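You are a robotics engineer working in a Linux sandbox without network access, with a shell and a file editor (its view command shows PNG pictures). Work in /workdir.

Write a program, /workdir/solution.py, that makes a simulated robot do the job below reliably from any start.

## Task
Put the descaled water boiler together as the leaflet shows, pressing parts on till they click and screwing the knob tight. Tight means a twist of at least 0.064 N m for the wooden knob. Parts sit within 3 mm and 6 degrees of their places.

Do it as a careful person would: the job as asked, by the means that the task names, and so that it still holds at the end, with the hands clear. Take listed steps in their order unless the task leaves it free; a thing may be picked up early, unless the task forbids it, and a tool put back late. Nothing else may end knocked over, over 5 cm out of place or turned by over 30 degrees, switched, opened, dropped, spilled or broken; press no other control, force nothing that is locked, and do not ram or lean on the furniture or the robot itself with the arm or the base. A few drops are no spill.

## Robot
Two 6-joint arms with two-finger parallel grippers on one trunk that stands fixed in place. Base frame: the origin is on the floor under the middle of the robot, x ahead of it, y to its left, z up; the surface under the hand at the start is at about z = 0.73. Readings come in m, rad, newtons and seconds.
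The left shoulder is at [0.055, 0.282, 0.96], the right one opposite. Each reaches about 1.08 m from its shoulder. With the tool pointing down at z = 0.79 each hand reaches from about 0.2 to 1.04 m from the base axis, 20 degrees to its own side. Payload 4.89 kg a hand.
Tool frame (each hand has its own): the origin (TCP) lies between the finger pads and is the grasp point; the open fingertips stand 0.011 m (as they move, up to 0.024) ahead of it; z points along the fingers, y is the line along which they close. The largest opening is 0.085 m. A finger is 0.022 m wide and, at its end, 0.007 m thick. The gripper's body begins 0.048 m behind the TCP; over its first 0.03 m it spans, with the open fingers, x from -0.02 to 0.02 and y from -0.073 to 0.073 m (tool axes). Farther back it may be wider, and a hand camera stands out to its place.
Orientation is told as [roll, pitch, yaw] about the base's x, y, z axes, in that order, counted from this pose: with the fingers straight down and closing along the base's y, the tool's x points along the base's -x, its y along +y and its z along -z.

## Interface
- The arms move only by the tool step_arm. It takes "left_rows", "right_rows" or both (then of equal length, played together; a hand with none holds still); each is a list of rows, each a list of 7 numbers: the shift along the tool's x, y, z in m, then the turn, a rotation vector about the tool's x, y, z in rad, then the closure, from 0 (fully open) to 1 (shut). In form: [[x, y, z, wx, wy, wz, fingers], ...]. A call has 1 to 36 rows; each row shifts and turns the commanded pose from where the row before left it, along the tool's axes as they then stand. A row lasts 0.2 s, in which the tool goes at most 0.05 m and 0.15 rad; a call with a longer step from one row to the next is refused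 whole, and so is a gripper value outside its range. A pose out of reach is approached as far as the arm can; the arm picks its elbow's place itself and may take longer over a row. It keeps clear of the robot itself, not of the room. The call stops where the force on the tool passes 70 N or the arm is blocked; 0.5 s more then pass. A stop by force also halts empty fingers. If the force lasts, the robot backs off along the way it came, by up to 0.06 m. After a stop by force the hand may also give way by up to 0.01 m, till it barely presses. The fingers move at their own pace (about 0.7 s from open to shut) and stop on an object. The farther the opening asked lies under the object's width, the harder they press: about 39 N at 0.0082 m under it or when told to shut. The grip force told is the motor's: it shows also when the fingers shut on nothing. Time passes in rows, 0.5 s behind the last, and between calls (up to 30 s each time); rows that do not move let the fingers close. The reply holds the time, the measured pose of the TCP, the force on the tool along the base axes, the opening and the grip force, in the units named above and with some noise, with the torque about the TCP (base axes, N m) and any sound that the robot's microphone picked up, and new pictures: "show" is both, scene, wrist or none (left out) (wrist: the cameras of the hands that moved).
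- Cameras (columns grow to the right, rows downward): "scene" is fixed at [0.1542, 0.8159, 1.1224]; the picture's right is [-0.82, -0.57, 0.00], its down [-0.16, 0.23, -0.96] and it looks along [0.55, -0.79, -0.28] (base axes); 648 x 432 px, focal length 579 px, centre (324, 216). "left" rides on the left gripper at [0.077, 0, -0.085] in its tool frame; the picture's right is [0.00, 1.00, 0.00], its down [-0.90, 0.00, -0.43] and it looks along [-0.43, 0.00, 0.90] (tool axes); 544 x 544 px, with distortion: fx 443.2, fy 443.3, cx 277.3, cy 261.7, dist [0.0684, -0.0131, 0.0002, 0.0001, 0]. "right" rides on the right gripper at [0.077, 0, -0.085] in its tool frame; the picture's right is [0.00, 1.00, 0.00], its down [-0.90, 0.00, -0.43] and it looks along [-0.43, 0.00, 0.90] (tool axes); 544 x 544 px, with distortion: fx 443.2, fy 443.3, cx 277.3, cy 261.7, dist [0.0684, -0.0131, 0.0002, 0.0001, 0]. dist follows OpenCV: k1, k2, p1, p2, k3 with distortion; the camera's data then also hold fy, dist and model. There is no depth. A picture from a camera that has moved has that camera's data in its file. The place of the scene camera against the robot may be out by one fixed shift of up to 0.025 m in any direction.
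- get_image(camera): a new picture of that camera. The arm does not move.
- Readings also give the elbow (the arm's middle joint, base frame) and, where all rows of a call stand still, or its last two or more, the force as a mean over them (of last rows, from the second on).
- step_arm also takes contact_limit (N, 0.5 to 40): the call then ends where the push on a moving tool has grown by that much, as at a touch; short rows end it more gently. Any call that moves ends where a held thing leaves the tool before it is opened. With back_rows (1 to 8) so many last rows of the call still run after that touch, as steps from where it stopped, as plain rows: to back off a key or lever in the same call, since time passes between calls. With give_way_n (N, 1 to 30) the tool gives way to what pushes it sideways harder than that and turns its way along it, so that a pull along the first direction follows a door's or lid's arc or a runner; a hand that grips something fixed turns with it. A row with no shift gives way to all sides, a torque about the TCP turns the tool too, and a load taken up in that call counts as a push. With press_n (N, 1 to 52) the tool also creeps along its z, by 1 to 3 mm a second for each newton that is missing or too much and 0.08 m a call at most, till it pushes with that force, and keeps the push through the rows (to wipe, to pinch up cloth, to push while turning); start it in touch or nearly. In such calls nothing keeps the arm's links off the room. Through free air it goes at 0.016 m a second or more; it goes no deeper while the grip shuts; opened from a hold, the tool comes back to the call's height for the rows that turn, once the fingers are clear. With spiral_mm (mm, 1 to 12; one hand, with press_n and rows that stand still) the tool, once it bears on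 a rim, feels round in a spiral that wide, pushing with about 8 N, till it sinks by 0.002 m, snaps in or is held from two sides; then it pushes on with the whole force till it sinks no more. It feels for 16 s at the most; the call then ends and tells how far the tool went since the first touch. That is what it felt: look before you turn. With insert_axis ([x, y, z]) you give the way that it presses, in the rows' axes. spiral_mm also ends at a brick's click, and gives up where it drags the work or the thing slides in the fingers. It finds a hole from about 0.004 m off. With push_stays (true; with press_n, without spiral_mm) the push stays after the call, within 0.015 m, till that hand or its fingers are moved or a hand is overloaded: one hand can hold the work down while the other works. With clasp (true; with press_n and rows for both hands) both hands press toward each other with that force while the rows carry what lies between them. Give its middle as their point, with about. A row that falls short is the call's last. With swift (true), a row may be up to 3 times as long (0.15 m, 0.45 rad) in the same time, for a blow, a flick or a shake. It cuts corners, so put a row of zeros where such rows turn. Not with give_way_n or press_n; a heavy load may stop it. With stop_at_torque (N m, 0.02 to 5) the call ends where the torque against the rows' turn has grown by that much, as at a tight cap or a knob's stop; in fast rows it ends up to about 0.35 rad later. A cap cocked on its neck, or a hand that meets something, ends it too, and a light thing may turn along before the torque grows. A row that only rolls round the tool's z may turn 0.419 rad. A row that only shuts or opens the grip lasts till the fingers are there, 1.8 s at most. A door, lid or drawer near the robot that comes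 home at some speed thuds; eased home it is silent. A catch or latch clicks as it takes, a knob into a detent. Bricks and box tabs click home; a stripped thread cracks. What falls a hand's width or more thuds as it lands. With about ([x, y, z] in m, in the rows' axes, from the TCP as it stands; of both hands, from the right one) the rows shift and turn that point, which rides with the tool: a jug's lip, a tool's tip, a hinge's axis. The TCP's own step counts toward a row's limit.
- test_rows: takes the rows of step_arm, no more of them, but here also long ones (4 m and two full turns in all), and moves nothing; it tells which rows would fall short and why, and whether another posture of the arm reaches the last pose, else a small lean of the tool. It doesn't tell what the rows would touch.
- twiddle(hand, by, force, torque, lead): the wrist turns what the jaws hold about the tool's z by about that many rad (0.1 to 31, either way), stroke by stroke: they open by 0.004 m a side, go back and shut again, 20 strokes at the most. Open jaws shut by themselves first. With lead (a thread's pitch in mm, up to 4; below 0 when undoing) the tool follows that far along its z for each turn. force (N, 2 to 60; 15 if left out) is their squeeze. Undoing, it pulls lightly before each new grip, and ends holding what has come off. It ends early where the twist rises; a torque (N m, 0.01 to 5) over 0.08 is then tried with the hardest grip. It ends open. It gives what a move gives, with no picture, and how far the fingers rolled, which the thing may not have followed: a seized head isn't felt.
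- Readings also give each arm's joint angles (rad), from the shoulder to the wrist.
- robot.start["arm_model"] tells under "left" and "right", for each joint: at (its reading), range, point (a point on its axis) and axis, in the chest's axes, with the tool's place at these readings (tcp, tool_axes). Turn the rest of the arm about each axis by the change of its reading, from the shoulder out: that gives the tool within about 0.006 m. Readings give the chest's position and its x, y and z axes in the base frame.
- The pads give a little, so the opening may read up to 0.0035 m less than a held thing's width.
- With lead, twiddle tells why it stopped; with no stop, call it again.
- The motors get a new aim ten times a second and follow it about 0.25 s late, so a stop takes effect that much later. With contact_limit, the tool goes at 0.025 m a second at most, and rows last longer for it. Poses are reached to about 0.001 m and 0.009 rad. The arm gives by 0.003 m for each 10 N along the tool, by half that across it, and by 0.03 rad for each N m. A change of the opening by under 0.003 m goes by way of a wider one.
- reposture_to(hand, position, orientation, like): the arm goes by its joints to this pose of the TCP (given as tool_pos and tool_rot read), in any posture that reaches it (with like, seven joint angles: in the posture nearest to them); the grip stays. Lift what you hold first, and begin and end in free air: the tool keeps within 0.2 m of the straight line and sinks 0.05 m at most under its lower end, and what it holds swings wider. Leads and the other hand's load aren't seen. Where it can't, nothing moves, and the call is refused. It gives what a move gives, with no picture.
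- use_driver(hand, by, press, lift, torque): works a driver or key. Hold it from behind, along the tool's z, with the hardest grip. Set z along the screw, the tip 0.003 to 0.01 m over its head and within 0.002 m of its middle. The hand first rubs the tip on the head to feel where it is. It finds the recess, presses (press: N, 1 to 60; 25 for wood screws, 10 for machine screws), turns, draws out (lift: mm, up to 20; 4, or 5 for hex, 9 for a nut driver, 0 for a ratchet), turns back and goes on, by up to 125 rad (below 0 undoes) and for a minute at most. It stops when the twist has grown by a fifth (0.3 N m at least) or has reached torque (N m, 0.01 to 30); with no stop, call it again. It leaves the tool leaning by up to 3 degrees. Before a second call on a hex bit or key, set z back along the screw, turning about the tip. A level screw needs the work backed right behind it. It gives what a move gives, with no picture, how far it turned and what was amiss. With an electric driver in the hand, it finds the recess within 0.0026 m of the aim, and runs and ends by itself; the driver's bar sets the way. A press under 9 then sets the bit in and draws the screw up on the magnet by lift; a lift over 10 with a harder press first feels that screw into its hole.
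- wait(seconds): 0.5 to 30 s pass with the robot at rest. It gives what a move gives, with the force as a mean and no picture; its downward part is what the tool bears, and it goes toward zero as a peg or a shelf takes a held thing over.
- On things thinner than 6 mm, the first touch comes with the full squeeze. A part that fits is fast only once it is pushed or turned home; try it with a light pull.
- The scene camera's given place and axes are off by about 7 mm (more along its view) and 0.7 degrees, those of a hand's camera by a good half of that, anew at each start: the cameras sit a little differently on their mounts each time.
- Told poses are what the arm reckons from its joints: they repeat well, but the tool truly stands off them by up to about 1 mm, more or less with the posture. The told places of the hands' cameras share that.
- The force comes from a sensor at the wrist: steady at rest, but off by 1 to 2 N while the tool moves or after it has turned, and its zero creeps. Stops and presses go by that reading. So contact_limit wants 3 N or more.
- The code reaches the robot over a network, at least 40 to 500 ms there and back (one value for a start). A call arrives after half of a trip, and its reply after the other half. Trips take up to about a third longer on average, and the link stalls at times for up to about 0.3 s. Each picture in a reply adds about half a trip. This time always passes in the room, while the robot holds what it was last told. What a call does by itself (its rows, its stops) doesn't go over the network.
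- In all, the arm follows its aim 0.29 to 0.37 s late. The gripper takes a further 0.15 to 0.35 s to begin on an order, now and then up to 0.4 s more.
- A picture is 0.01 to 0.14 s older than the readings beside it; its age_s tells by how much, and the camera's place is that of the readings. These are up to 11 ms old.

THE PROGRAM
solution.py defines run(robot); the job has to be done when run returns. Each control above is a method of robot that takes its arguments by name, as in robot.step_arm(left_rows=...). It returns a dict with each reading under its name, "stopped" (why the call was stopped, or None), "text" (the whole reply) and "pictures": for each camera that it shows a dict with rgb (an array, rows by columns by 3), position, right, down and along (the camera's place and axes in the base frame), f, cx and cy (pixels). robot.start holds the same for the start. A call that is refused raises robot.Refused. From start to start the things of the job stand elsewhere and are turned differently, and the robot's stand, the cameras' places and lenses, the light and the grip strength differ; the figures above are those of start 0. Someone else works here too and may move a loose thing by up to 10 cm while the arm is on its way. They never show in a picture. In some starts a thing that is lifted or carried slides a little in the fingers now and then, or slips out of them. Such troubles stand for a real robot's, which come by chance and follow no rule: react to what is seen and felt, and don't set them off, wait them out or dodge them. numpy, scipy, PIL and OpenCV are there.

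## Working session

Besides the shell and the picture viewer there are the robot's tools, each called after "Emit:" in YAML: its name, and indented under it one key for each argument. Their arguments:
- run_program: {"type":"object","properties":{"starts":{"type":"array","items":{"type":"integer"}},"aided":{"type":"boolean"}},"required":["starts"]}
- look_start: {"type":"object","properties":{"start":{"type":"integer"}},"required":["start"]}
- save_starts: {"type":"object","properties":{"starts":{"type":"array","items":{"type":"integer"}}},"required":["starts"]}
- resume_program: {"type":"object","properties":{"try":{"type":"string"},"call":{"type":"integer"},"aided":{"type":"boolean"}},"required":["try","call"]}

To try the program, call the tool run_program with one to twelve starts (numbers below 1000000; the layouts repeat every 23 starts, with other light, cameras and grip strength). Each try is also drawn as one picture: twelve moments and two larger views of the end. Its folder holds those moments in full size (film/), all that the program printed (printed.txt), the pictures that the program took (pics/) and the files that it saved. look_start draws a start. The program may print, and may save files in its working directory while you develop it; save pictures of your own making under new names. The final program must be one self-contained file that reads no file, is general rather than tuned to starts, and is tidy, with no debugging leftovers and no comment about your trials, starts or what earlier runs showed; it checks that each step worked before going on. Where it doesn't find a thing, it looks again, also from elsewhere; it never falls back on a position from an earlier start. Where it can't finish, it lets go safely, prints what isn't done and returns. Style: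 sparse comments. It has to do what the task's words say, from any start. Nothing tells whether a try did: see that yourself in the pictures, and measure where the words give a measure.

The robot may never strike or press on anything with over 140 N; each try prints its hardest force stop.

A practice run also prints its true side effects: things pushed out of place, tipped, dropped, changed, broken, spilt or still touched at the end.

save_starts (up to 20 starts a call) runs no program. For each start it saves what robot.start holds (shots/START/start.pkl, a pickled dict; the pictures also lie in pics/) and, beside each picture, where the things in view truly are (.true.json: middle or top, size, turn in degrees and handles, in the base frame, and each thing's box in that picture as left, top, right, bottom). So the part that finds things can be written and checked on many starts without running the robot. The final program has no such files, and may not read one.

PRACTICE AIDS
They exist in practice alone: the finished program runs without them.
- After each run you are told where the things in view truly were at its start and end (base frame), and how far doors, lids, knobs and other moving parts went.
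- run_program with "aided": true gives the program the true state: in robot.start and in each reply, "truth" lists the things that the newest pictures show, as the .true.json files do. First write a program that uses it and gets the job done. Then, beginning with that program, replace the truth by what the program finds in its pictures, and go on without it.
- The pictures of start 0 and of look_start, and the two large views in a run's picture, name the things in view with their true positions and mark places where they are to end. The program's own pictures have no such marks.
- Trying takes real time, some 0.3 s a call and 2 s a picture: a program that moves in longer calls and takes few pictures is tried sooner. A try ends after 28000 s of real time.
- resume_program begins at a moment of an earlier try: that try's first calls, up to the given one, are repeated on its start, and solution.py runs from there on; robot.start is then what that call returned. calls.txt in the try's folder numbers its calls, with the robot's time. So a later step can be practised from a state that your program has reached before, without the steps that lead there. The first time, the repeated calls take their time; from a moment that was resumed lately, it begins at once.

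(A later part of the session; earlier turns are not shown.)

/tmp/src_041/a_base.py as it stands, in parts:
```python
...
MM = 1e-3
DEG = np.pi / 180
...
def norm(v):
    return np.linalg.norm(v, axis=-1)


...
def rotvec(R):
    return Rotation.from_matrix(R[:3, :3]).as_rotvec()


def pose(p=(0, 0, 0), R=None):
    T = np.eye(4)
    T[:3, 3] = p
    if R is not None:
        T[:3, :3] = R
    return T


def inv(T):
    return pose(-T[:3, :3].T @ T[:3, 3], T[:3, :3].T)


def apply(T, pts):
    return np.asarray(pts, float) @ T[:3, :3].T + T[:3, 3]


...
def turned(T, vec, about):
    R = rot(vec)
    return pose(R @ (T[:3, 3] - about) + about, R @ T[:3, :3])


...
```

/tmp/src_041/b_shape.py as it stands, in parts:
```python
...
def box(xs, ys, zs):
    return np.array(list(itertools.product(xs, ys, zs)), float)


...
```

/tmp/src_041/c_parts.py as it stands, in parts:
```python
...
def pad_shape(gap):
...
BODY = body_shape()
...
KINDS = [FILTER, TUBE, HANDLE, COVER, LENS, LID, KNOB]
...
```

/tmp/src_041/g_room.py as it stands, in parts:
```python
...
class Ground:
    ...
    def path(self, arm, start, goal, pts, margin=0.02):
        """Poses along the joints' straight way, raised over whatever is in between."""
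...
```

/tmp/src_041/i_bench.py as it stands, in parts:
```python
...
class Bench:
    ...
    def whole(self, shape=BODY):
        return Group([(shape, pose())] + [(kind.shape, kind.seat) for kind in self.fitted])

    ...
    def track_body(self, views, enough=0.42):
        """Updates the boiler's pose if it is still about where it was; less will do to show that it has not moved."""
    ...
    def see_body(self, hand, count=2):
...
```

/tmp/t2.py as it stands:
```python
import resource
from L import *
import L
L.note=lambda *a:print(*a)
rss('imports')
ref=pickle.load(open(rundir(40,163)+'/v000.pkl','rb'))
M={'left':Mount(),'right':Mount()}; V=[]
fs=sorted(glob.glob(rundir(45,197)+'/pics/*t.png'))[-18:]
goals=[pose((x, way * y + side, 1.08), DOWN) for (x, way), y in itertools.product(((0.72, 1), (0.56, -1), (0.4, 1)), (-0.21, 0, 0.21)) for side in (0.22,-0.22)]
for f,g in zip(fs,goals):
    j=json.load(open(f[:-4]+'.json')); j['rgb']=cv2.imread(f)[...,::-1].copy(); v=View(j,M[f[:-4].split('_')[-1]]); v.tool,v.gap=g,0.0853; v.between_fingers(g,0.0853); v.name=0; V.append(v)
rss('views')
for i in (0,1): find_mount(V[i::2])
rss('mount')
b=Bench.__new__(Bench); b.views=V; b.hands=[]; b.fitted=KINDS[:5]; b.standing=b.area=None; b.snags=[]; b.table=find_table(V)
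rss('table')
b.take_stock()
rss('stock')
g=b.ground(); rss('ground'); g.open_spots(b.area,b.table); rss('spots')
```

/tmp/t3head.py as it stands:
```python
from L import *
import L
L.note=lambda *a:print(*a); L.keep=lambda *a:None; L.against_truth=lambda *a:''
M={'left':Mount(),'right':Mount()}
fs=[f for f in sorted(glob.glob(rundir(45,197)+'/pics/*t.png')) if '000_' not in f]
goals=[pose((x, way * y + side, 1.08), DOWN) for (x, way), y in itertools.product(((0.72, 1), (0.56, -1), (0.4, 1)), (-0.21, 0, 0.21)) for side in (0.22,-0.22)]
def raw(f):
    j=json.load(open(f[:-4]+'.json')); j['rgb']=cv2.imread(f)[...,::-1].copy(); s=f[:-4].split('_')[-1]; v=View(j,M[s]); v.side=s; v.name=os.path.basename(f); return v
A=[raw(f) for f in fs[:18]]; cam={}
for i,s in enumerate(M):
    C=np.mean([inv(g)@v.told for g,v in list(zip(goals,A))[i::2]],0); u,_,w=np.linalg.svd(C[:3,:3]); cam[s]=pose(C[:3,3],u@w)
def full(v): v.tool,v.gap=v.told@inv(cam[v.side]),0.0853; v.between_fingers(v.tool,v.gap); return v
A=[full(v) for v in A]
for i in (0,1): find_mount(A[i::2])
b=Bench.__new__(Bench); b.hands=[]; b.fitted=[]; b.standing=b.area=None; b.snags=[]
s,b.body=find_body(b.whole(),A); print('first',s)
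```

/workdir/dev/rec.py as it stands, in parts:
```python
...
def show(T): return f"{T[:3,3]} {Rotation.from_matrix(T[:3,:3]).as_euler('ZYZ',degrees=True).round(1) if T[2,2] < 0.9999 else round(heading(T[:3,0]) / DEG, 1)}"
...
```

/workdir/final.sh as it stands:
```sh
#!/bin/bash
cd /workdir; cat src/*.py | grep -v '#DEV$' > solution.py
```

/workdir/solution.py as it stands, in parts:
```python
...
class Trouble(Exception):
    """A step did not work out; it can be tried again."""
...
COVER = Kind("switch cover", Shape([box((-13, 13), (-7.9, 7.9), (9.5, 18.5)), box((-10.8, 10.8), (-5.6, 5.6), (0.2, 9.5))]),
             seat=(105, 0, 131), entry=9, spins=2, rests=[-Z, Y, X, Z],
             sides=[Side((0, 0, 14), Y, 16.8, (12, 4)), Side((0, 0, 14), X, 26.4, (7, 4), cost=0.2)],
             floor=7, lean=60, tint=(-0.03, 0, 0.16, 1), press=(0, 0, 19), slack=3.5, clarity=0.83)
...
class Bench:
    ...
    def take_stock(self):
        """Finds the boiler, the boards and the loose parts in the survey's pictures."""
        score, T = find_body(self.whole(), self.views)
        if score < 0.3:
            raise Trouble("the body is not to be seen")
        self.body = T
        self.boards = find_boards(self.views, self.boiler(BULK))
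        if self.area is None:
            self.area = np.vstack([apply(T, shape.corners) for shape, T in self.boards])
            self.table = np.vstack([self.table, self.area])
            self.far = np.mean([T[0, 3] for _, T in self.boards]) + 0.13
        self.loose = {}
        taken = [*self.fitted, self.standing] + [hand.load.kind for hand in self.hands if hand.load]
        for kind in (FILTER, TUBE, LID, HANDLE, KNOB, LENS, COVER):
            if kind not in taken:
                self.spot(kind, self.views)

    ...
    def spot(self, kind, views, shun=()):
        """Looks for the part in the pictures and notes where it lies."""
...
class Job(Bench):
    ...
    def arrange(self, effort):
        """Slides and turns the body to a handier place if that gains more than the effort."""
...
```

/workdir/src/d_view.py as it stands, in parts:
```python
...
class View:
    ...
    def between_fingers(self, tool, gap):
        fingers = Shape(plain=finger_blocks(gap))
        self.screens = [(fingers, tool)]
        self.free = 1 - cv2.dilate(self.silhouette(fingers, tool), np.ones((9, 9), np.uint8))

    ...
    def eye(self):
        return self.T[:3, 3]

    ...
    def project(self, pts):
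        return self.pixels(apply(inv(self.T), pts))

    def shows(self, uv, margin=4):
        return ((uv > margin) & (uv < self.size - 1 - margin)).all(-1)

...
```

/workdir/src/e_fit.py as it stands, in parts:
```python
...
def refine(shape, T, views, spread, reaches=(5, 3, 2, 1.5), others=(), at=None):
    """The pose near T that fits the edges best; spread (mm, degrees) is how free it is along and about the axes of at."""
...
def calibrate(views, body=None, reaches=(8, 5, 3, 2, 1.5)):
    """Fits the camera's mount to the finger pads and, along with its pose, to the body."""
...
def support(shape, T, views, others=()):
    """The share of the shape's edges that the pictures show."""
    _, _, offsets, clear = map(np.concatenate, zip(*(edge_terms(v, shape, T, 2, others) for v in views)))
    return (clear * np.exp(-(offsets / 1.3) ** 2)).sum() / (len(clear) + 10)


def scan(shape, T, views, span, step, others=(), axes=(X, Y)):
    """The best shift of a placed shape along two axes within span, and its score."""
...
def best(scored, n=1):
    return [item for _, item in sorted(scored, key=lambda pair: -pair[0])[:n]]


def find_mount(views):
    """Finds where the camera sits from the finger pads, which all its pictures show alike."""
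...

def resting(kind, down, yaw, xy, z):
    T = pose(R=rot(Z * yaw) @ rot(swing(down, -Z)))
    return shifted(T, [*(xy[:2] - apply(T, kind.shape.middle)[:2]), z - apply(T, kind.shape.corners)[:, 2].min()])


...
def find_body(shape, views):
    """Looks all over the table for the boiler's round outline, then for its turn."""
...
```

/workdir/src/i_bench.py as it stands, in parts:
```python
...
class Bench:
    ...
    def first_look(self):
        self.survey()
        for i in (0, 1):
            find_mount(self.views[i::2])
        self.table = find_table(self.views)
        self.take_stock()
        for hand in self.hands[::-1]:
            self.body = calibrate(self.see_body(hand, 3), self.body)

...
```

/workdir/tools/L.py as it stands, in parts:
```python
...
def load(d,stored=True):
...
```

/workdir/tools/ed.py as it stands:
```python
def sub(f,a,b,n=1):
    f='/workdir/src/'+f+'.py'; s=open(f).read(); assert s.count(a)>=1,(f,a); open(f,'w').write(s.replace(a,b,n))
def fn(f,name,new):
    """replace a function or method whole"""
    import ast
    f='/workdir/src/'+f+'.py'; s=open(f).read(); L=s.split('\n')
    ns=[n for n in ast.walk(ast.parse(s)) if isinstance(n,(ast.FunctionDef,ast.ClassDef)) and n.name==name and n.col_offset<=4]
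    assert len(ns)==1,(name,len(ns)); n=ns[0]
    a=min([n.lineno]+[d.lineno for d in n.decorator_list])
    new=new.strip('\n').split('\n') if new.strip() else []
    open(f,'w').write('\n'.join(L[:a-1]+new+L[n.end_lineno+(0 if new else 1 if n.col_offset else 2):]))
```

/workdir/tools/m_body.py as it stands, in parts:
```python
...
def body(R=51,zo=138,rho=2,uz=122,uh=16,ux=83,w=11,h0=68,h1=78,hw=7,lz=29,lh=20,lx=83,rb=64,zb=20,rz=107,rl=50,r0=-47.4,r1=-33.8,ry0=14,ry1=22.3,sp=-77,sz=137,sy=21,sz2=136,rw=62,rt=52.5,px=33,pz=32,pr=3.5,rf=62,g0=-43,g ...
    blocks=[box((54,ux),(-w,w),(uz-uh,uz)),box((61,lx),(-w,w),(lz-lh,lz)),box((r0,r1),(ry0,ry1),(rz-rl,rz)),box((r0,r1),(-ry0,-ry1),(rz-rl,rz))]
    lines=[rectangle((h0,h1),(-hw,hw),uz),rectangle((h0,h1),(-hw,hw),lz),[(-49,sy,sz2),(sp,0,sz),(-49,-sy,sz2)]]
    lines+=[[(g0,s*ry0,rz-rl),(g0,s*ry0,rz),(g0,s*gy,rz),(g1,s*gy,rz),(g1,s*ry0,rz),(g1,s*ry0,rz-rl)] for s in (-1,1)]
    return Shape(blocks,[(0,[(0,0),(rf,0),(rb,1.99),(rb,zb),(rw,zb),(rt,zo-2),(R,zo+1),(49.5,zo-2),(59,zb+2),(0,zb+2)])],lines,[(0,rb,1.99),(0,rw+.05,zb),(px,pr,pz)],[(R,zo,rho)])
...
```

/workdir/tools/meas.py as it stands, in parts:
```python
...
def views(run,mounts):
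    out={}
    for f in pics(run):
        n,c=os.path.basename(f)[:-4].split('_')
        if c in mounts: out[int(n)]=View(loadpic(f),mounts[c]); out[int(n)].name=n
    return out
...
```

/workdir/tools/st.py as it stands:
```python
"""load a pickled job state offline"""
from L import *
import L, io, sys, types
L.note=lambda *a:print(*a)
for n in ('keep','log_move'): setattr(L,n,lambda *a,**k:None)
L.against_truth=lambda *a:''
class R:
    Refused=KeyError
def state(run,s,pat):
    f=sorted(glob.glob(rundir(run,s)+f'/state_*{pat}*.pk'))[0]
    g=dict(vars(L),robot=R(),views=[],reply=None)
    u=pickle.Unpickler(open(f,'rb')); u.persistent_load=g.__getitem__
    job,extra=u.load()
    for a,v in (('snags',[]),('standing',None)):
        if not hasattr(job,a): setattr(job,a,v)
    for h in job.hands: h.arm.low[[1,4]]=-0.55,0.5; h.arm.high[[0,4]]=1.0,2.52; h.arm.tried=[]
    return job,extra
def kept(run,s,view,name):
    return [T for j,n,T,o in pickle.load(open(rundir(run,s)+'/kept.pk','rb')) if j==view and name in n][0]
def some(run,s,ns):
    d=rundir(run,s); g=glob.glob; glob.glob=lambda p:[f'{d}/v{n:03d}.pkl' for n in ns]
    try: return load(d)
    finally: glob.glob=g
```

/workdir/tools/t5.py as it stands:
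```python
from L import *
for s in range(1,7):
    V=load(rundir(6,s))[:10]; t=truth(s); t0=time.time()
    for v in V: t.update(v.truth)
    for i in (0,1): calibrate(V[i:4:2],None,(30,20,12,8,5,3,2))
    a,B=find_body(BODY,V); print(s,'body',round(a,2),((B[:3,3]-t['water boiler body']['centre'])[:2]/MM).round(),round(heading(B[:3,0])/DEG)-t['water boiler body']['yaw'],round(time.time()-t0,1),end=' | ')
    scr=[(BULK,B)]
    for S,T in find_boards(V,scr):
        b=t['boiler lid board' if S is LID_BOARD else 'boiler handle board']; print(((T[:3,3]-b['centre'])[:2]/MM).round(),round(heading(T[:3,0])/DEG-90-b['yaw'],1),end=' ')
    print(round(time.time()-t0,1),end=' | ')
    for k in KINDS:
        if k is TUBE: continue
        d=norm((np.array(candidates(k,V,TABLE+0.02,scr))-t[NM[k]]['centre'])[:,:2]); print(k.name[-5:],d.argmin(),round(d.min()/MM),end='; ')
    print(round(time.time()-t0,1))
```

View /workdir/v/a.png

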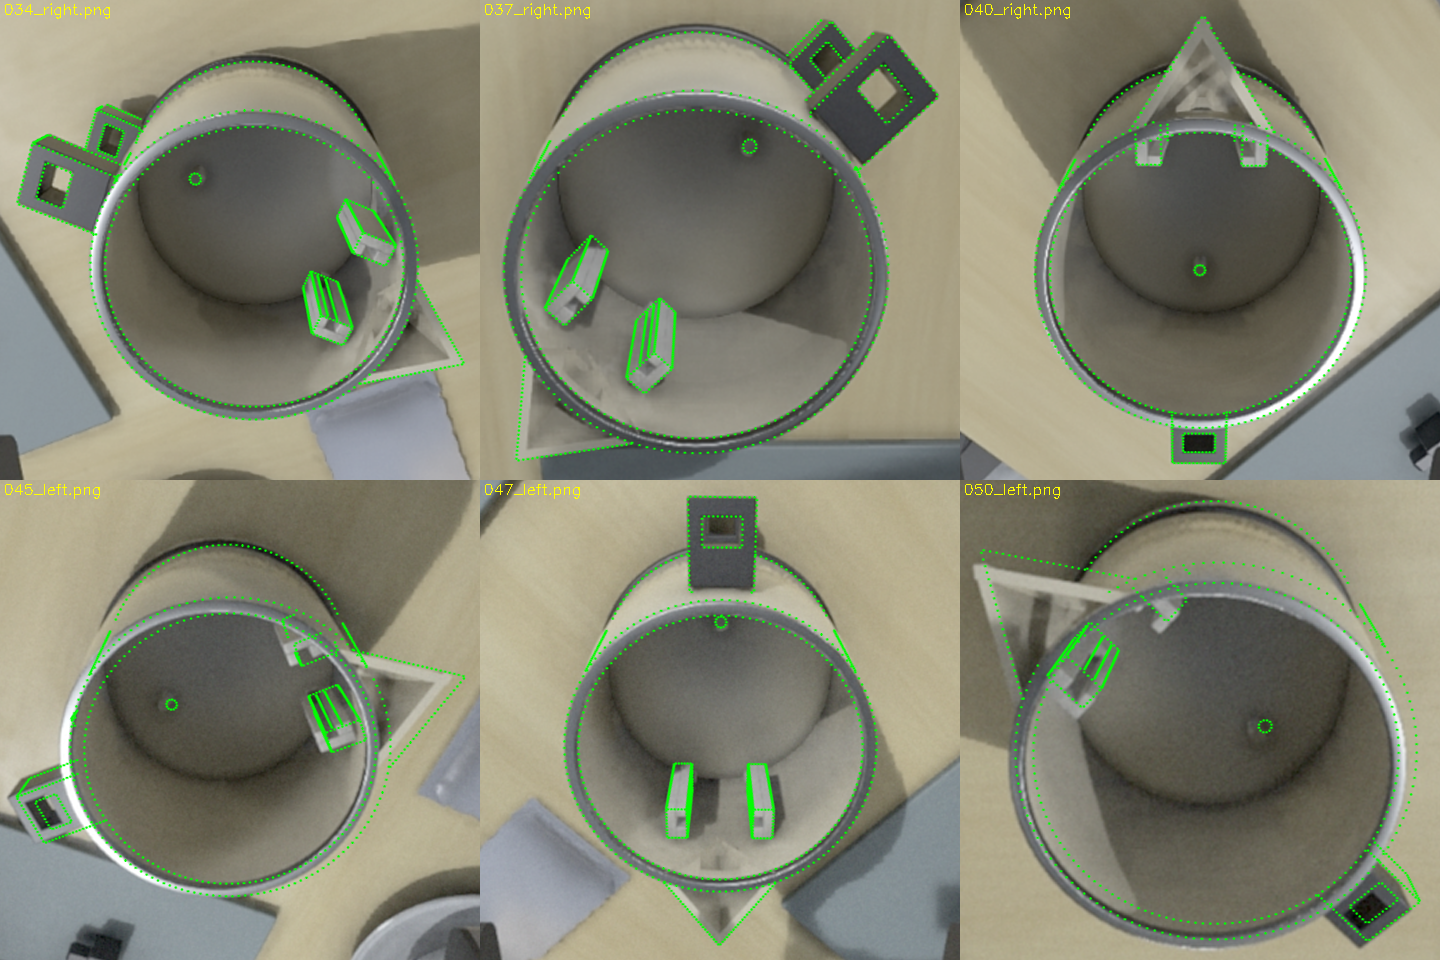

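```bash
cd /workdir && for n in 034_right 037_right 040_right 045_left 047_left 050_left; do echo $n $(grep -o '"age_s": [0-9.]*' runs/045_start197/pics/$n.json) $(grep -o '"position[^]]*' runs/045_start197/pics/$n.json); done; sed -n 26,46p runs/045_start197/calls.txt | tr '\n' ';'; echo; cat > /tmp/t4.py <<'E'
import glob,json,numpy as np
for d in sorted(glob.glob('runs/04[15]_*')):
    L=[l.split() for l in open(d+'/calls.txt') if l[0].isdigit()]
    trip=np.median([float(b[1])-float(a[1]) for a,b in zip(L,L[1:]) if b[3]=='get_image'])
    o=[]
    for s in ('left','right'):
        a=[json.load(open(f))['age_s'] for f in glob.glob(d+f'/pics/*{s}.json') if '000_' not in f]; o+=[s,min(a),round(np.median(a),3),max(a)]
    print(d[-3:],'image call',round(trip,2),*o)
E
python3 /tmp/t4.py; cp /tmp/t3head.py /tmp/t5.py; cat >> /tmp/t5.py <<'E'
V=[full(raw(f)) for f in fs[18:21]]; b.track_body(V); b.body=calibrate(V,b.body)
for v in V+[full(raw(f)) for f in fs[21:24]]+[a for a in A if a.shows(a.project(b.body[:3,3]+0.1*Z),60)]:
    _,T=scan(BODY,b.body,[v],0.012,MM); T=refine(BODY,T,[v],(10,10,10,2,2,5),(8,6,4,3,2,1.5))
    D=inv(v.tool)@b.body@inv(T)@v.tool
    print(v.name,v.picture['age_s'],round(support(BODY,T,[v]),2),'tool truly off by',(D[:3,3]/MM).round(1),(rotvec(D)/DEG).round(2))
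E
./py /tmp/t5.py
```

```text
034_right "age_s": 0.048 "position": [0.6716, 0.0136, 1.0637
037_right "age_s": 0.031 "position": [0.7424, -0.0932, 1.0632
040_right "age_s": 0.048 "position": [0.7961, 0.0381, 1.0633
045_left "age_s": 0.043 "position": [0.7118, 0.0558, 1.0625
047_left "age_s": 0.026 "position": [0.6868, -0.0694, 1.0627
050_left "age_s": 0.029 "position": [0.8177, -0.0151, 1.0625
26 22.1 s get_image;27 22.2 s get_image;28 52.2 s step_arm;29 55.3 s step_arm;30 55.4 s get_image;31 59.6 s step_arm;32 59.6 s get_image;33 66.6 s step_arm;34 66.7 s get_image;35 72.6 s step_arm;36 78.4 s step_arm;37 78.5 s get_image;38 82.7 s step_arm;39 82.7 s get_image;40 89.7 s step_arm;41 89.8 s get_image;42 95.3 s step_arm;43 95.3 s get_image;44 99.6 s step_arm;45 99.7 s get_image;46 107.1 s step_arm;
179 image call 0.4 left 0.019 0.033 0.051 right 0.019 0.034 0.051
180 image call 0.2 left 0.025 0.04 0.056 right 0.022 0.037 0.055
181 image call 0.2 left 0.013 0.026 0.046 right 0.017 0.035 0.049
182 image call 0.1 left 0.022 0.037 0.054 right 0.02 0.036 0.052
183 image call 0.2 left 0.015 0.029 0.048 right 0.015 0.032 0.046
184 image call 0.3 left 0.078 0.094 0.109 right 0.079 0.096 0.111
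185 image call 0.1 left 0.019 0.036 0.052 right 0.022 0.04 0.054
186 image call 0.4 left 0.061 0.077 0.094 right 0.063 0.08 0.096
187 image call 0.2 left 0.073 0.094 0.106 right 0.076 0.091 0.107
188 image call 0.1 left 0.021 0.034 0.053 right 0.017 0.032 0.047
189 image call 0.1 left 0.023 0.037 0.055 right 0.021 0.037 0.054
190 image call 0.1 left 0.023 0.036 0.055 right 0.023 0.038 0.056
191 image call 0.4 left 0.024 0.036 0.056 right 0.02 0.041 0.053
192 image call 0.1 left 0.017 0.029 0.047 right 0.013 0.03 0.045
193 image call 0.1 left 0.013 0.028 0.047 right 0.013 0.025 0.046
194 image call 0.2 left 0.015 0.03 0.046 right 0.017 0.04 0.049
195 image call 0.1 left 0.02 0.036 0.052 right 0.022 0.038 0.054
196 image call 0.1 left 0.022 0.038 0.054 right 0.026 0.04 0.057
197 image call 0.1 left 0.017 0.031 0.05 right 0.018 0.034 0.05
198 image call 0.1 left 0.083 0.098 0.115 right 0.086 0.102 0.118
199 image call 0.2 left 0.103 0.12 0.135 right 0.104 0.12 0.136
200 image call 0.4 left 0.101 0.115 0.133 right 0.096 0.109 0.127
pads 0.84
pads 0.89
first 0.6990496876159411
body 034_right.png 0.48 [1.5 0.6] -0.8
034_right.png 0.048 0.76 tool truly off by [-0.2  1.  -0.1] [0.35 0.08 0.06]
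037_right.png 0.031 0.74 tool truly off by [-0.8  0.6  0.4] [0.19 0.25 0.07]
040_right.png 0.048 0.71 tool truly off by [-0.4  0.6  0. ] [0.22 0.18 0.01]
045_left.png 0.043 0.67 tool truly off by [-0.4  2.6 -0.2] [-0.13  0.07 -0.09]
047_left.png 0.026 0.71 tool truly off by [0.5 0.2 0. ] [ 0.06  0.11 -0.12]
050_left.png 0.029 0.67 tool truly off by [ 2.3  2.8 -0.2] [ 0.02  0.16 -0.14]
002_left.png 0.038 0.74 tool truly off by [ 0.4  0.1 -0.4] [-0.07 -0.03 -0.27]
010_right.png 0.024 0.75 tool truly off by [-0.9  1.1 -0.1] [ 0.46  0.18 -0.07]
013_right.png 0.046 0.78 tool truly off by [ 0.3  0.8 -0.1] [ 0.38  0.09 -0.02]
019_left.png 0.024 0.74 tool truly off by [ 0.1  0.5 -0.3] [ 0.05  0.06 -0.19]
027_right.png 0.043 0.74 tool truly off by [-1.9 -0.4  0.6] [ 0.28  0.21 -0.11]
030_right.png 0.03 0.71 tool truly off by [-0.1  0.4  0.4] [ 0.44  0.08 -0.11]
```

```bash
cd /workdir && cp /tmp/t3head.py /tmp/t5.py; cat >> /tmp/t5.py <<'E'
def mo(m): return np.r_[m.offset[:3,3]/MM, rotvec(m.offset)/DEG].round(2)
def tilt_mount(views, body):
    mount, tries = views[0].mount, []
    untilted, pads = mount.offset, apply(inv(views[0].told) @ views[0].tool, pad_shape(views[0].gap).middle)
    for tilt in box(*[np.arange(-4, 5) * 0.3 * DEG] * 2, [0]):
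        mount.offset = turned(untilted, tilt, pads)
        score, T = scan(BODY, body, views, 6 * MM, 0.75*MM)
        tries.append((score, (mount.offset, T)))
    print(np.array([t[0] for t in tries]).reshape(9,9).round(2))
    (mount.offset, body), = best(tries)
    return body
for k in (18,21):
    V=[full(raw(f)) for f in fs[k:k+3]]; t=time.time(); b.body=tilt_mount(V,b.body); print(time.time()-t); b.track_body(V)
    for _ in range(2):
        print(mo(V[0].mount),show(b.body),[round(float(support(BODY,b.body,[v])),2) for v in V])
        b.body=calibrate(V,b.body)
    print(mo(V[0].mount),show(b.body),[round(float(support(BODY,b.body,[v])),2) for v in V])
    for v in V: v.screens=[]; print('pads',support(pad_shape(v.gap),v.tool,[v]))
V=[full(raw(f)) for f in fs[-18:]]
for n in (5,6):
    b.fitted=KINDS[:n]; s,T=find_body(b.whole(),V); print(n,s,show(T))
E
./py /tmp/t5.py
```

```text
pads 0.84
pads 0.89
first 0.6990496876159411
[[0.46 0.51 0.53 0.53 0.55 0.53 0.54 0.51 0.5 ]
 [0.48 0.51 0.56 0.55 0.53 0.53 0.56 0.51 0.5 ]
 [0.51 0.56 0.58 0.57 0.6  0.61 0.58 0.55 0.53]
 [0.5  0.53 0.59 0.58 0.6  0.75 0.71 0.57 0.53]
 [0.51 0.55 0.58 0.57 0.58 0.65 0.68 0.55 0.52]
 [0.53 0.56 0.56 0.56 0.58 0.57 0.58 0.53 0.54]
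 [0.53 0.51 0.52 0.54 0.55 0.56 0.56 0.54 0.54]
 [0.48 0.5  0.5  0.5  0.53 0.53 0.52 0.54 0.51]
 [0.44 0.48 0.5  0.47 0.48 0.5  0.5  0.5  0.5 ]]
0.9772658348083496
body 034_right.png 0.63 [ 0. -0.] 0.1
[-0.34  0.7  -0.54  0.    0.38 -0.04] [ 0.7423 -0.0159  0.73  ] [  -0.     0.  -135.3] [0.72, 0.61, 0.49]
[-0.45  0.76 -0.42  0.06  0.47  0.07] [ 0.7422 -0.0156  0.7301] [  -0.     0.  -135.3] [0.73, 0.71, 0.68]
[-0.47  0.76 -0.44  0.05  0.48  0.06] [ 0.7422 -0.0155  0.7302] [  -0.     0.1 -135.3] [0.74, 0.71, 0.67]
pads 0.7950152816972604
pads 0.8224143357722113
pads 0.7993588047248906
[[0.46 0.47 0.5  0.55 0.53 0.49 0.52 0.52 0.5 ]
 [0.46 0.49 0.5  0.53 0.55 0.53 0.54 0.52 0.51]
 [0.48 0.49 0.49 0.52 0.55 0.56 0.55 0.55 0.53]
 [0.47 0.5  0.52 0.52 0.6  0.58 0.54 0.55 0.52]
 [0.47 0.48 0.52 0.57 0.59 0.58 0.6  0.59 0.53]
 [0.46 0.47 0.53 0.56 0.53 0.56 0.69 0.69 0.54]
 [0.47 0.46 0.5  0.52 0.55 0.54 0.66 0.69 0.53]
 [0.46 0.46 0.52 0.55 0.55 0.57 0.56 0.63 0.55]
 [0.44 0.47 0.51 0.55 0.52 0.53 0.55 0.53 0.54]]
0.9846858978271484
body 045_left.png 0.57 [-0.1 -0. ] 0.1
[-2.63 -1.86  0.81  0.59  0.6  -0.1 ] [ 0.7407 -0.0148  0.7302] [  -0.     0.1 -135.2] [0.6, 0.59, 0.5]
[-2.3  -1.52  0.38  0.69  0.55  0.2 ] [ 0.7407 -0.0145  0.7306] [  -0.1    0.1 -135.5] [0.62, 0.64, 0.59]
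[-2.05 -1.4   0.09  0.69  0.48  0.32] [ 0.7407 -0.0145  0.7309] [  -0.1    0.1 -135.6] [0.62, 0.65, 0.59]
pads 0.6688835409283932
pads 0.688706589402165
pads 0.7142681405189099
5 0.3384979965874503 [ 0.7419 -0.0146  0.73  ] [  -0.     0.  -135.5]
6 0.4264185345606615 [ 0.7419 -0.0151  0.73  ] [  -0.     0.  -135.8]
```

```bash
cd /workdir && cat > /tmp/e1.py <<'E'
from ed import *
sub('e_fit','''def resting(kind''','''def tilt_mount(views, body):
    """Tilts the camera about the finger pads till its views agree on the body; gives the body's pose."""
    view, tries = views[0], []
    untilted, pads = view.mount.offset, apply(inv(view.told) @ view.tool, pad_shape(view.gap).middle)
    for tilt in box(*[np.arange(-5, 6) * 0.24 * DEG] * 2, [0]):
        view.mount.offset = turned(untilted, tilt, pads)
        score, T = scan(BODY, body, views, 6 * MM, 0.75 * MM)
        tries.append((score, (view.mount.offset, T)))
    (view.mount.offset, body), = best(tries)
    return calibrate(views, body)


def resting(kind''')
sub('i_bench','self.body = calibrate(self.see_body(hand, 3), self.body)','self.body = tilt_mount(self.see_body(hand, 3), self.body)')
E
./py /tmp/e1.py; cat > /tmp/t6.py <<'E'
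from st import *
L.note=lambda *a:None
def mo(m): return (rotvec(m.offset)/DEG).round(2)
part=int(sys.argv[1])
for d in sorted(glob.glob('runs/03[34578]_*')+glob.glob('runs/040_*'))[part::2]:
    run,s=int(d[5:8]),int(d.split('start')[1])
    if not os.path.exists(d+'/v023.pkl'): continue
    A=some(run,s,range(24)); K=pickle.load(open(d+'/kept.pk','rb'))
    for i in (0,1): A[i].mount.offset=np.eye(4); find_mount(A[i::2])
    out=[]
    for k in (18,21):
        V=A[k:k+3]; m=V[0].mount; m0=m.offset
        if len({v.side for v in V})>1: continue
        B=[T for j,n,T,o in K if j==k and n=='body']
        if not B: continue
        def sc(T):
            a=support(BODY,T,V)
            for v in V: v.screens=[]
            p=np.mean([support(pad_shape(v.gap),v.tool,[v]) for v in V])
            for v in V: v.between_fingers(v.tool,v.gap)
            return f'{a:.2f}/{p:.2f}'
        o=sc(calibrate(V,B[0])); m1=m.offset; m.offset=m0
        T=tilt_mount(V,B[0]); n=sc(T); m2=m.offset
        n2=sc(calibrate(V,T))
        out.append(f'{o} {n} {n2} d {norm(rotvec(inv(m1)@m2))/DEG:.2f} {norm(rotvec(inv(m2)@m.offset))/DEG:.2f}')
    print(s,' | '.join(out),flush=True)
E
(./py /tmp/t6.py 0 > /tmp/o0 2>&1 & ./py /tmp/t6.py 1 > /tmp/o1 2>&1; wait); sort -n /tmp/o0 /tmp/o1
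```

```text
127 0.74/0.92 0.74/0.92 0.74/0.92 d 0.00 0.01 | 0.72/0.88 0.72/0.88 0.72/0.88 d 0.00 0.02
128 0.73/0.84 0.73/0.84 0.73/0.84 d 0.00 0.00 | 0.71/0.85 0.71/0.85 0.71/0.85 d 0.00 0.01
129 0.72/0.88 0.72/0.88 0.72/0.88 d 0.00 0.00 | 0.67/0.77 0.67/0.77 0.68/0.77 d 0.00 0.01
130 0.67/0.79 0.67/0.79 0.67/0.79 d 0.00 0.00 | 0.74/0.88 0.74/0.88 0.74/0.88 d 0.00 0.01
131 0.67/0.83 0.67/0.83 0.68/0.83 d 0.00 0.02 | 0.73/0.91 0.73/0.91 0.73/0.91 d 0.00 0.00
132 0.71/0.87 0.71/0.87 0.71/0.87 d 0.00 0.01 | 0.66/0.79 0.66/0.79 0.66/0.79 d 0.00 0.01
133 0.71/0.81 0.71/0.81 0.71/0.81 d 0.00 0.00 | 0.69/0.83 0.69/0.83 0.69/0.83 d 0.00 0.01
134 0.68/0.84 0.68/0.84 0.69/0.84 d 0.00 0.02 | 0.72/0.90 0.72/0.90 0.72/0.90 d 0.00 0.01
135 0.71/0.84 0.71/0.84 0.71/0.84 d 0.00 0.01 | 0.76/0.84 0.76/0.84 0.76/0.85 d 0.00 0.00
136 0.71/0.90 0.71/0.90 0.71/0.90 d 0.00 0.01 | 0.69/0.82 0.69/0.82 0.69/0.82 d 0.00 0.02
137 0.74/0.89 0.74/0.89 0.74/0.89 d 0.00 0.01 | 0.73/0.88 0.73/0.88 0.73/0.88 d 0.00 0.01
138 0.68/0.79 0.68/0.79 0.68/0.79 d 0.00 0.00 | 0.75/0.87 0.75/0.87 0.75/0.87 d 0.00 0.01
139 0.71/0.85 0.71/0.85 0.71/0.85 d 0.00 0.02 | 0.75/0.86 0.75/0.86 0.75/0.86 d 0.00 0.01
140 0.64/0.85 0.64/0.85 0.64/0.86 d 0.00 0.01 | 0.69/0.83 0.69/0.83 0.69/0.83 d 0.00 0.01
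141 0.74/0.89 0.74/0.89 0.74/0.89 d 0.00 0.00 | 0.68/0.84 0.68/0.84 0.68/0.84 d 0.00 0.01
142 0.74/0.92 0.74/0.92 0.74/0.92 d 0.00 0.00 | 0.76/0.88 0.76/0.88 0.76/0.88 d 0.00 0.00
143 0.67/0.81 0.67/0.81 0.67/0.81 d 0.00 0.00 | 0.69/0.84 0.69/0.84 0.70/0.84 d 0.00 0.01
144 0.69/0.85 0.69/0.85 0.69/0.85 d 0.00 0.00 | 0.74/0.86 0.74/0.86 0.74/0.86 d 0.00 0.01
145 0.65/0.79 0.65/0.79 0.65/0.79 d 0.00 0.00 | 0.67/0.76 0.67/0.76 0.67/0.76 d 0.00 0.01
146 0.70/0.80 0.70/0.80 0.70/0.80 d 0.00 0.01 | 0.66/0.77 0.66/0.77 0.67/0.78 d 0.00 0.04
147 0.75/0.92 0.75/0.92 0.75/0.92 d 0.00 0.01 | 0.73/0.86 0.73/0.86 0.73/0.86 d 0.00 0.01
148 0.70/0.86 0.70/0.86 0.70/0.86 d 0.00 0.01 | 0.69/0.87 0.69/0.87 0.69/0.87 d 0.00 0.01
149 0.57/0.76 0.57/0.76 0.57/0.76 d 0.00 0.01 | 0.72/0.91 0.72/0.91 0.72/0.91 d 0.00 0.00
150 0.66/0.82 0.66/0.82 0.67/0.82 d 0.00 0.01 | 0.73/0.87 0.73/0.87 0.73/0.87 d 0.00 0.01
151 0.73/0.85 0.73/0.85 0.73/0.85 d 0.00 0.00 | 0.71/0.84 0.71/0.84 0.71/0.84 d 0.00 0.00
152 0.71/0.87 0.71/0.87 0.71/0.87 d 0.00 0.00 | 0.73/0.87 0.73/0.87 0.73/0.87 d 0.00 0.00
153 0.73/0.89 0.73/0.89 0.73/0.89 d 0.00 0.01 | 0.72/0.81 0.72/0.81 0.72/0.81 d 0.00 0.01
154 0.73/0.91 0.73/0.91 0.73/0.91 d 0.00 0.00 | 0.65/0.82 0.65/0.82 0.65/0.82 d 0.00 0.01
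155 0.65/0.78 0.65/0.78 0.65/0.78 d 0.00 0.01 | 0.70/0.87 0.70/0.87 0.70/0.87 d 0.00 0.01
156 0.76/0.93 0.76/0.93 0.76/0.93 d 0.00 0.01 | 0.70/0.87 0.70/0.87 0.70/0.87 d 0.00 0.01
157 0.72/0.91 0.72/0.91 0.73/0.91 d 0.00 0.02 | 0.66/0.81 0.66/0.81 0.66/0.81 d 0.00 0.00
158 0.64/0.75 0.64/0.75 0.64/0.75 d 0.00 0.00 | 0.77/0.90 0.77/0.90 0.77/0.90 d 0.00 0.00
159 0.65/0.82 0.65/0.82 0.65/0.82 d 0.00 0.01 | 0.66/0.86 0.66/0.86 0.66/0.86 d 0.00 0.00
160 0.72/0.86 0.72/0.86 0.72/0.86 d 0.00 0.00 | 0.76/0.87 0.76/0.87 0.76/0.87 d 0.00 0.00
161 0.72/0.86 0.72/0.86 0.72/0.86 d 0.00 0.00 | 0.76/0.90 0.76/0.90 0.76/0.90 d 0.00 0.00
162 0.73/0.93 0.73/0.93 0.73/0.93 d 0.00 0.01 | 0.76/0.89 0.76/0.89 0.76/0.89 d 0.00 0.00
163 0.61/0.79 0.61/0.79 0.61/0.79 d 0.00 0.00 | 0.68/0.83 0.68/0.83 0.68/0.83 d 0.00 0.01
164 0.72/0.86 0.72/0.86 0.72/0.86 d 0.00 0.01 | 0.66/0.79 0.66/0.79 0.67/0.79 d 0.00 0.00
165 0.68/0.84 0.68/0.84 0.68/0.84 d 0.00 0.01 | 0.74/0.82 0.74/0.82 0.74/0.82 d 0.00 0.00
166 0.71/0.89 0.71/0.89 0.71/0.89 d 0.00 0.01 | 0.72/0.88 0.72/0.88 0.72/0.88 d 0.00 0.00
167 0.66/0.77 0.66/0.77 0.66/0.77 d 0.00 0.00 | 0.70/0.80 0.70/0.80 0.70/0.80 d 0.00 0.01
168 0.73/0.92 0.73/0.92 0.73/0.92 d 0.00 0.01 | 0.75/0.86 0.75/0.86 0.75/0.86 d 0.00 0.00
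169 0.74/0.89 0.74/0.89 0.74/0.89 d 0.00 0.00 | 0.71/0.87 0.71/0.87 0.71/0.87 d 0.00 0.01
170 0.70/0.88 0.70/0.88 0.70/0.88 d 0.00 0.00 | 0.73/0.86 0.73/0.86 0.73/0.86 d 0.00 0.00
171 0.68/0.82 0.68/0.82 0.68/0.82 d 0.00 0.00 | 0.72/0.89 0.72/0.89 0.72/0.89 d 0.00 0.00
173 0.65/0.77 0.65/0.77 0.65/0.77 d 0.00 0.00 | 0.73/0.91 0.73/0.91 0.73/0.91 d 0.00 0.01
176 0.72/0.92 0.72/0.92 0.72/0.92 d 0.00 0.01 | 0.77/0.90 0.77/0.90 0.77/0.90 d 0.00 0.02
178 0.67/0.86 0.67/0.86 0.67/0.86 d 0.00 0.01 | 0.71/0.86 0.71/0.86 0.71/0.86 d 0.00 0.01
```

```bash
cd /workdir && cat > /tmp/e1.py <<'E'
from ed import *
sub('i_bench','''        if score < 0.3:
            raise Trouble("the body is not to be seen")
''','''        unmoved = self.body is not None and abs(T - self.body).max() < 0.04
        if score < (0.2 if unmoved else 0.3):  # a loose lid may hide much of it
            raise Trouble("the body is not to be seen")
''')
E
./py /tmp/e1.py; sed -i 's/b.standing=b.area=None/b.standing=b.area=b.body=None/' /tmp/t2.py; ./py /tmp/t2.py | grep -v "^spot lid"; cat > /tmp/t7.py <<'E'
from st import *
job,_=state(40,163,'attempt_filter'); V=some(40,163,range(18)); job.spot(COVER,V)
job.shift_body=lambda *a:print('shift'); t=time.time(); print(job.arrange(2), time.time()-t)
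E
./py /tmp/t7.py | tail -4; ./final.sh && python3 tools/lint.py; grep -n "note(\|keep(\|DEV\|truth\|pickle\|open(" solution.py; cp solution.py /tmp/final_046.py; cp -r src /tmp/src_046; diff /tmp/final_041.py solution.py
```

```text
imports peak MB 84 now 84 cpu 0.5
views peak MB 108 now 108 cpu 0.7
pads 0.87
pads 0.89
mount peak MB 209 now 189 cpu 2.5
table peak MB 209 now 205 cpu 2.5
boards ['[0.6903 0.2652 0.73  ] [ 0.  -0.   0.3]', '[ 0.7056 -0.2988  0.73  ] [-0.  -0.   0.5]'] body 0.33 [ 0.7422 -0.0171  0.73  ] [  -0.    -0.  -135.7]
spot knob [0.724 0.212 0.75 ] 0.74 3 3
stock peak MB 271 now 245 cpu 37.9
ground peak MB 271 now 246 cpu 37.9
spots peak MB 308 now 247 cpu 38.0
awkward 9.69
arrange left [0.7431 0.1009 0.7306] [-0.   0.  86.5] [0.7031 0.1009 0.7306] [   0.    -0.  -153.5]
shift
True 2.293336868286133
unused def run 1855
undefined top block
undefined top r
undefined top n
undefined top i
1868 lines; longest 130 over 130: []
443d442
<         self._slopes, self._ridges = None, {}
458c457
<     @property
---
>     @functools.lru_cache(10)
460,463c459,460
<         if self._slopes is None:
<             log = np.log(cv2.GaussianBlur(self.rgb.astype(np.float32), (0, 0), 0.7) + 25)
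<             self._slopes = [np.int16(cv2.Sobel(log, cv2.CV_32F, dx, 1 - dx, scale=1 / 8) / SLOPE_UNIT) for dx in (1, 0)]
<         return self._slopes
---
>         log = np.log(cv2.GaussianBlur(self.rgb.astype(np.float32), (0, 0), 0.7) + 25)
>         return [np.int16(cv2.Sobel(log, cv2.CV_32F, dx, 1 - dx, scale=1 / 8) / SLOPE_UNIT) for dx in (1, 0)]
500c497
<         gx, gy = (sample(g, uv) * SLOPE_UNIT for g in self.slopes)
---
>         gx, gy = (sample(g, uv) * SLOPE_UNIT for g in self.slopes())
517a515,525
>     @functools.lru_cache(18)
>     def crests(self):
>         (gx, gy), maps = (g * SLOPE_UNIT for g in self.slopes()), []
>         for a in np.arange(8) * np.pi / 8:
>             nx, ny = np.float32(level(a)[:2])
>             c = np.maximum(norm(gx * nx + gy * ny) - 0.5 * norm(gy * nx - gx * ny), 0)
>             before, after = (np.roll(c, (round(s * ny), round(s * nx)), (0, 1)) for s in (-1, 1))
>             maps.append(np.uint8(np.minimum(1000 * c, 255) * (c >= before) * (c >= after)))
>         return maps
> 
>     @functools.lru_cache(10)
520,534c528,532
<         if not self._ridges:
<             (gx, gy), maps = (g * SLOPE_UNIT for g in self.slopes), []
<             for a in np.arange(8) * np.pi / 8:
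<                 nx, ny = np.float32(level(a)[:2])
<                 c = np.maximum(norm(gx * nx + gy * ny) - 0.5 * norm(gy * nx - gx * ny), 0)
<                 before, after = (np.roll(c, (round(s * ny), round(s * nx)), (0, 1)) for s in (-1, 1))
<                 maps.append(np.uint8(np.minimum(1000 * c, 255) * (c >= before) * (c >= after)))
<             self._ridges[0] = np.array(maps)
<         if slack not in self._ridges:
<             disc = cv2.getStructuringElement(cv2.MORPH_ELLIPSE, (2 * slack + 1,) * 2)
<             clear = np.uint8(255 - 255 / (1 + (np.arange(256) / (20 + 8 * slack)) ** 2))
<             maps = np.array([cv2.GaussianBlur(clear[cv2.dilate(m, disc)], (0, 0), 0.5 * slack) for m in self._ridges[0]])
<             maps[:, [0, -1]] = maps[:, :, [0, -1]] = 60
<             self._ridges = {0: self._ridges[0], **dict(list(self._ridges.items())[-1:]), slack: maps}
<         return self._ridges[slack]
---
>         disc = cv2.getStructuringElement(cv2.MORPH_ELLIPSE, (2 * slack + 1,) * 2)
>         clear = np.uint8(255 - 255 / (1 + (np.arange(256) / (20 + 8 * slack)) ** 2))
>         maps = np.array([cv2.GaussianBlur(clear[cv2.dilate(m, disc)], (0, 0), 0.5 * slack) for m in self.crests()])
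>         maps[:, [0, -1]] = maps[:, :, [0, -1]] = 60
>         return maps
642a641,652
> def tilt_mount(views, body):
>     """Tilts the camera about the finger pads till its views agree on the body; gives the body's pose."""
>     view, tries = views[0], []
>     untilted, pads = view.mount.offset, apply(inv(view.told) @ view.tool, pad_shape(view.gap).middle)
>     for tilt in box(*[np.arange(-5, 6) * 0.24 * DEG] * 2, [0]):
>         view.mount.offset = turned(untilted, tilt, pads)
>         score, T = scan(BODY, body, views, 6 * MM, 0.75 * MM)
>         tries.append((score, (view.mount.offset, T)))
>     (view.mount.offset, body), = best(tries)
>     return calibrate(views, body)
> 
> 
744c754
<     return (pts[..., :2] @ sides[:, :2].T + sides[:, 2]).max(-1)
---
>     return functools.reduce(np.maximum, (pts[..., :2] @ side[:2] + side[2] for side in sides))
1290c1300,1301
<         if score < 0.3:
---
>         unmoved = self.body is not None and abs(T - self.body).max() < 0.04
>         if score < (0.2 if unmoved else 0.3):  # a loose lid may hide much of it
1311c1322
<             self.body = calibrate(self.see_body(hand, 3), self.body)
---
>             self.body = tilt_mount(self.see_body(hand, 3), self.body)
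```

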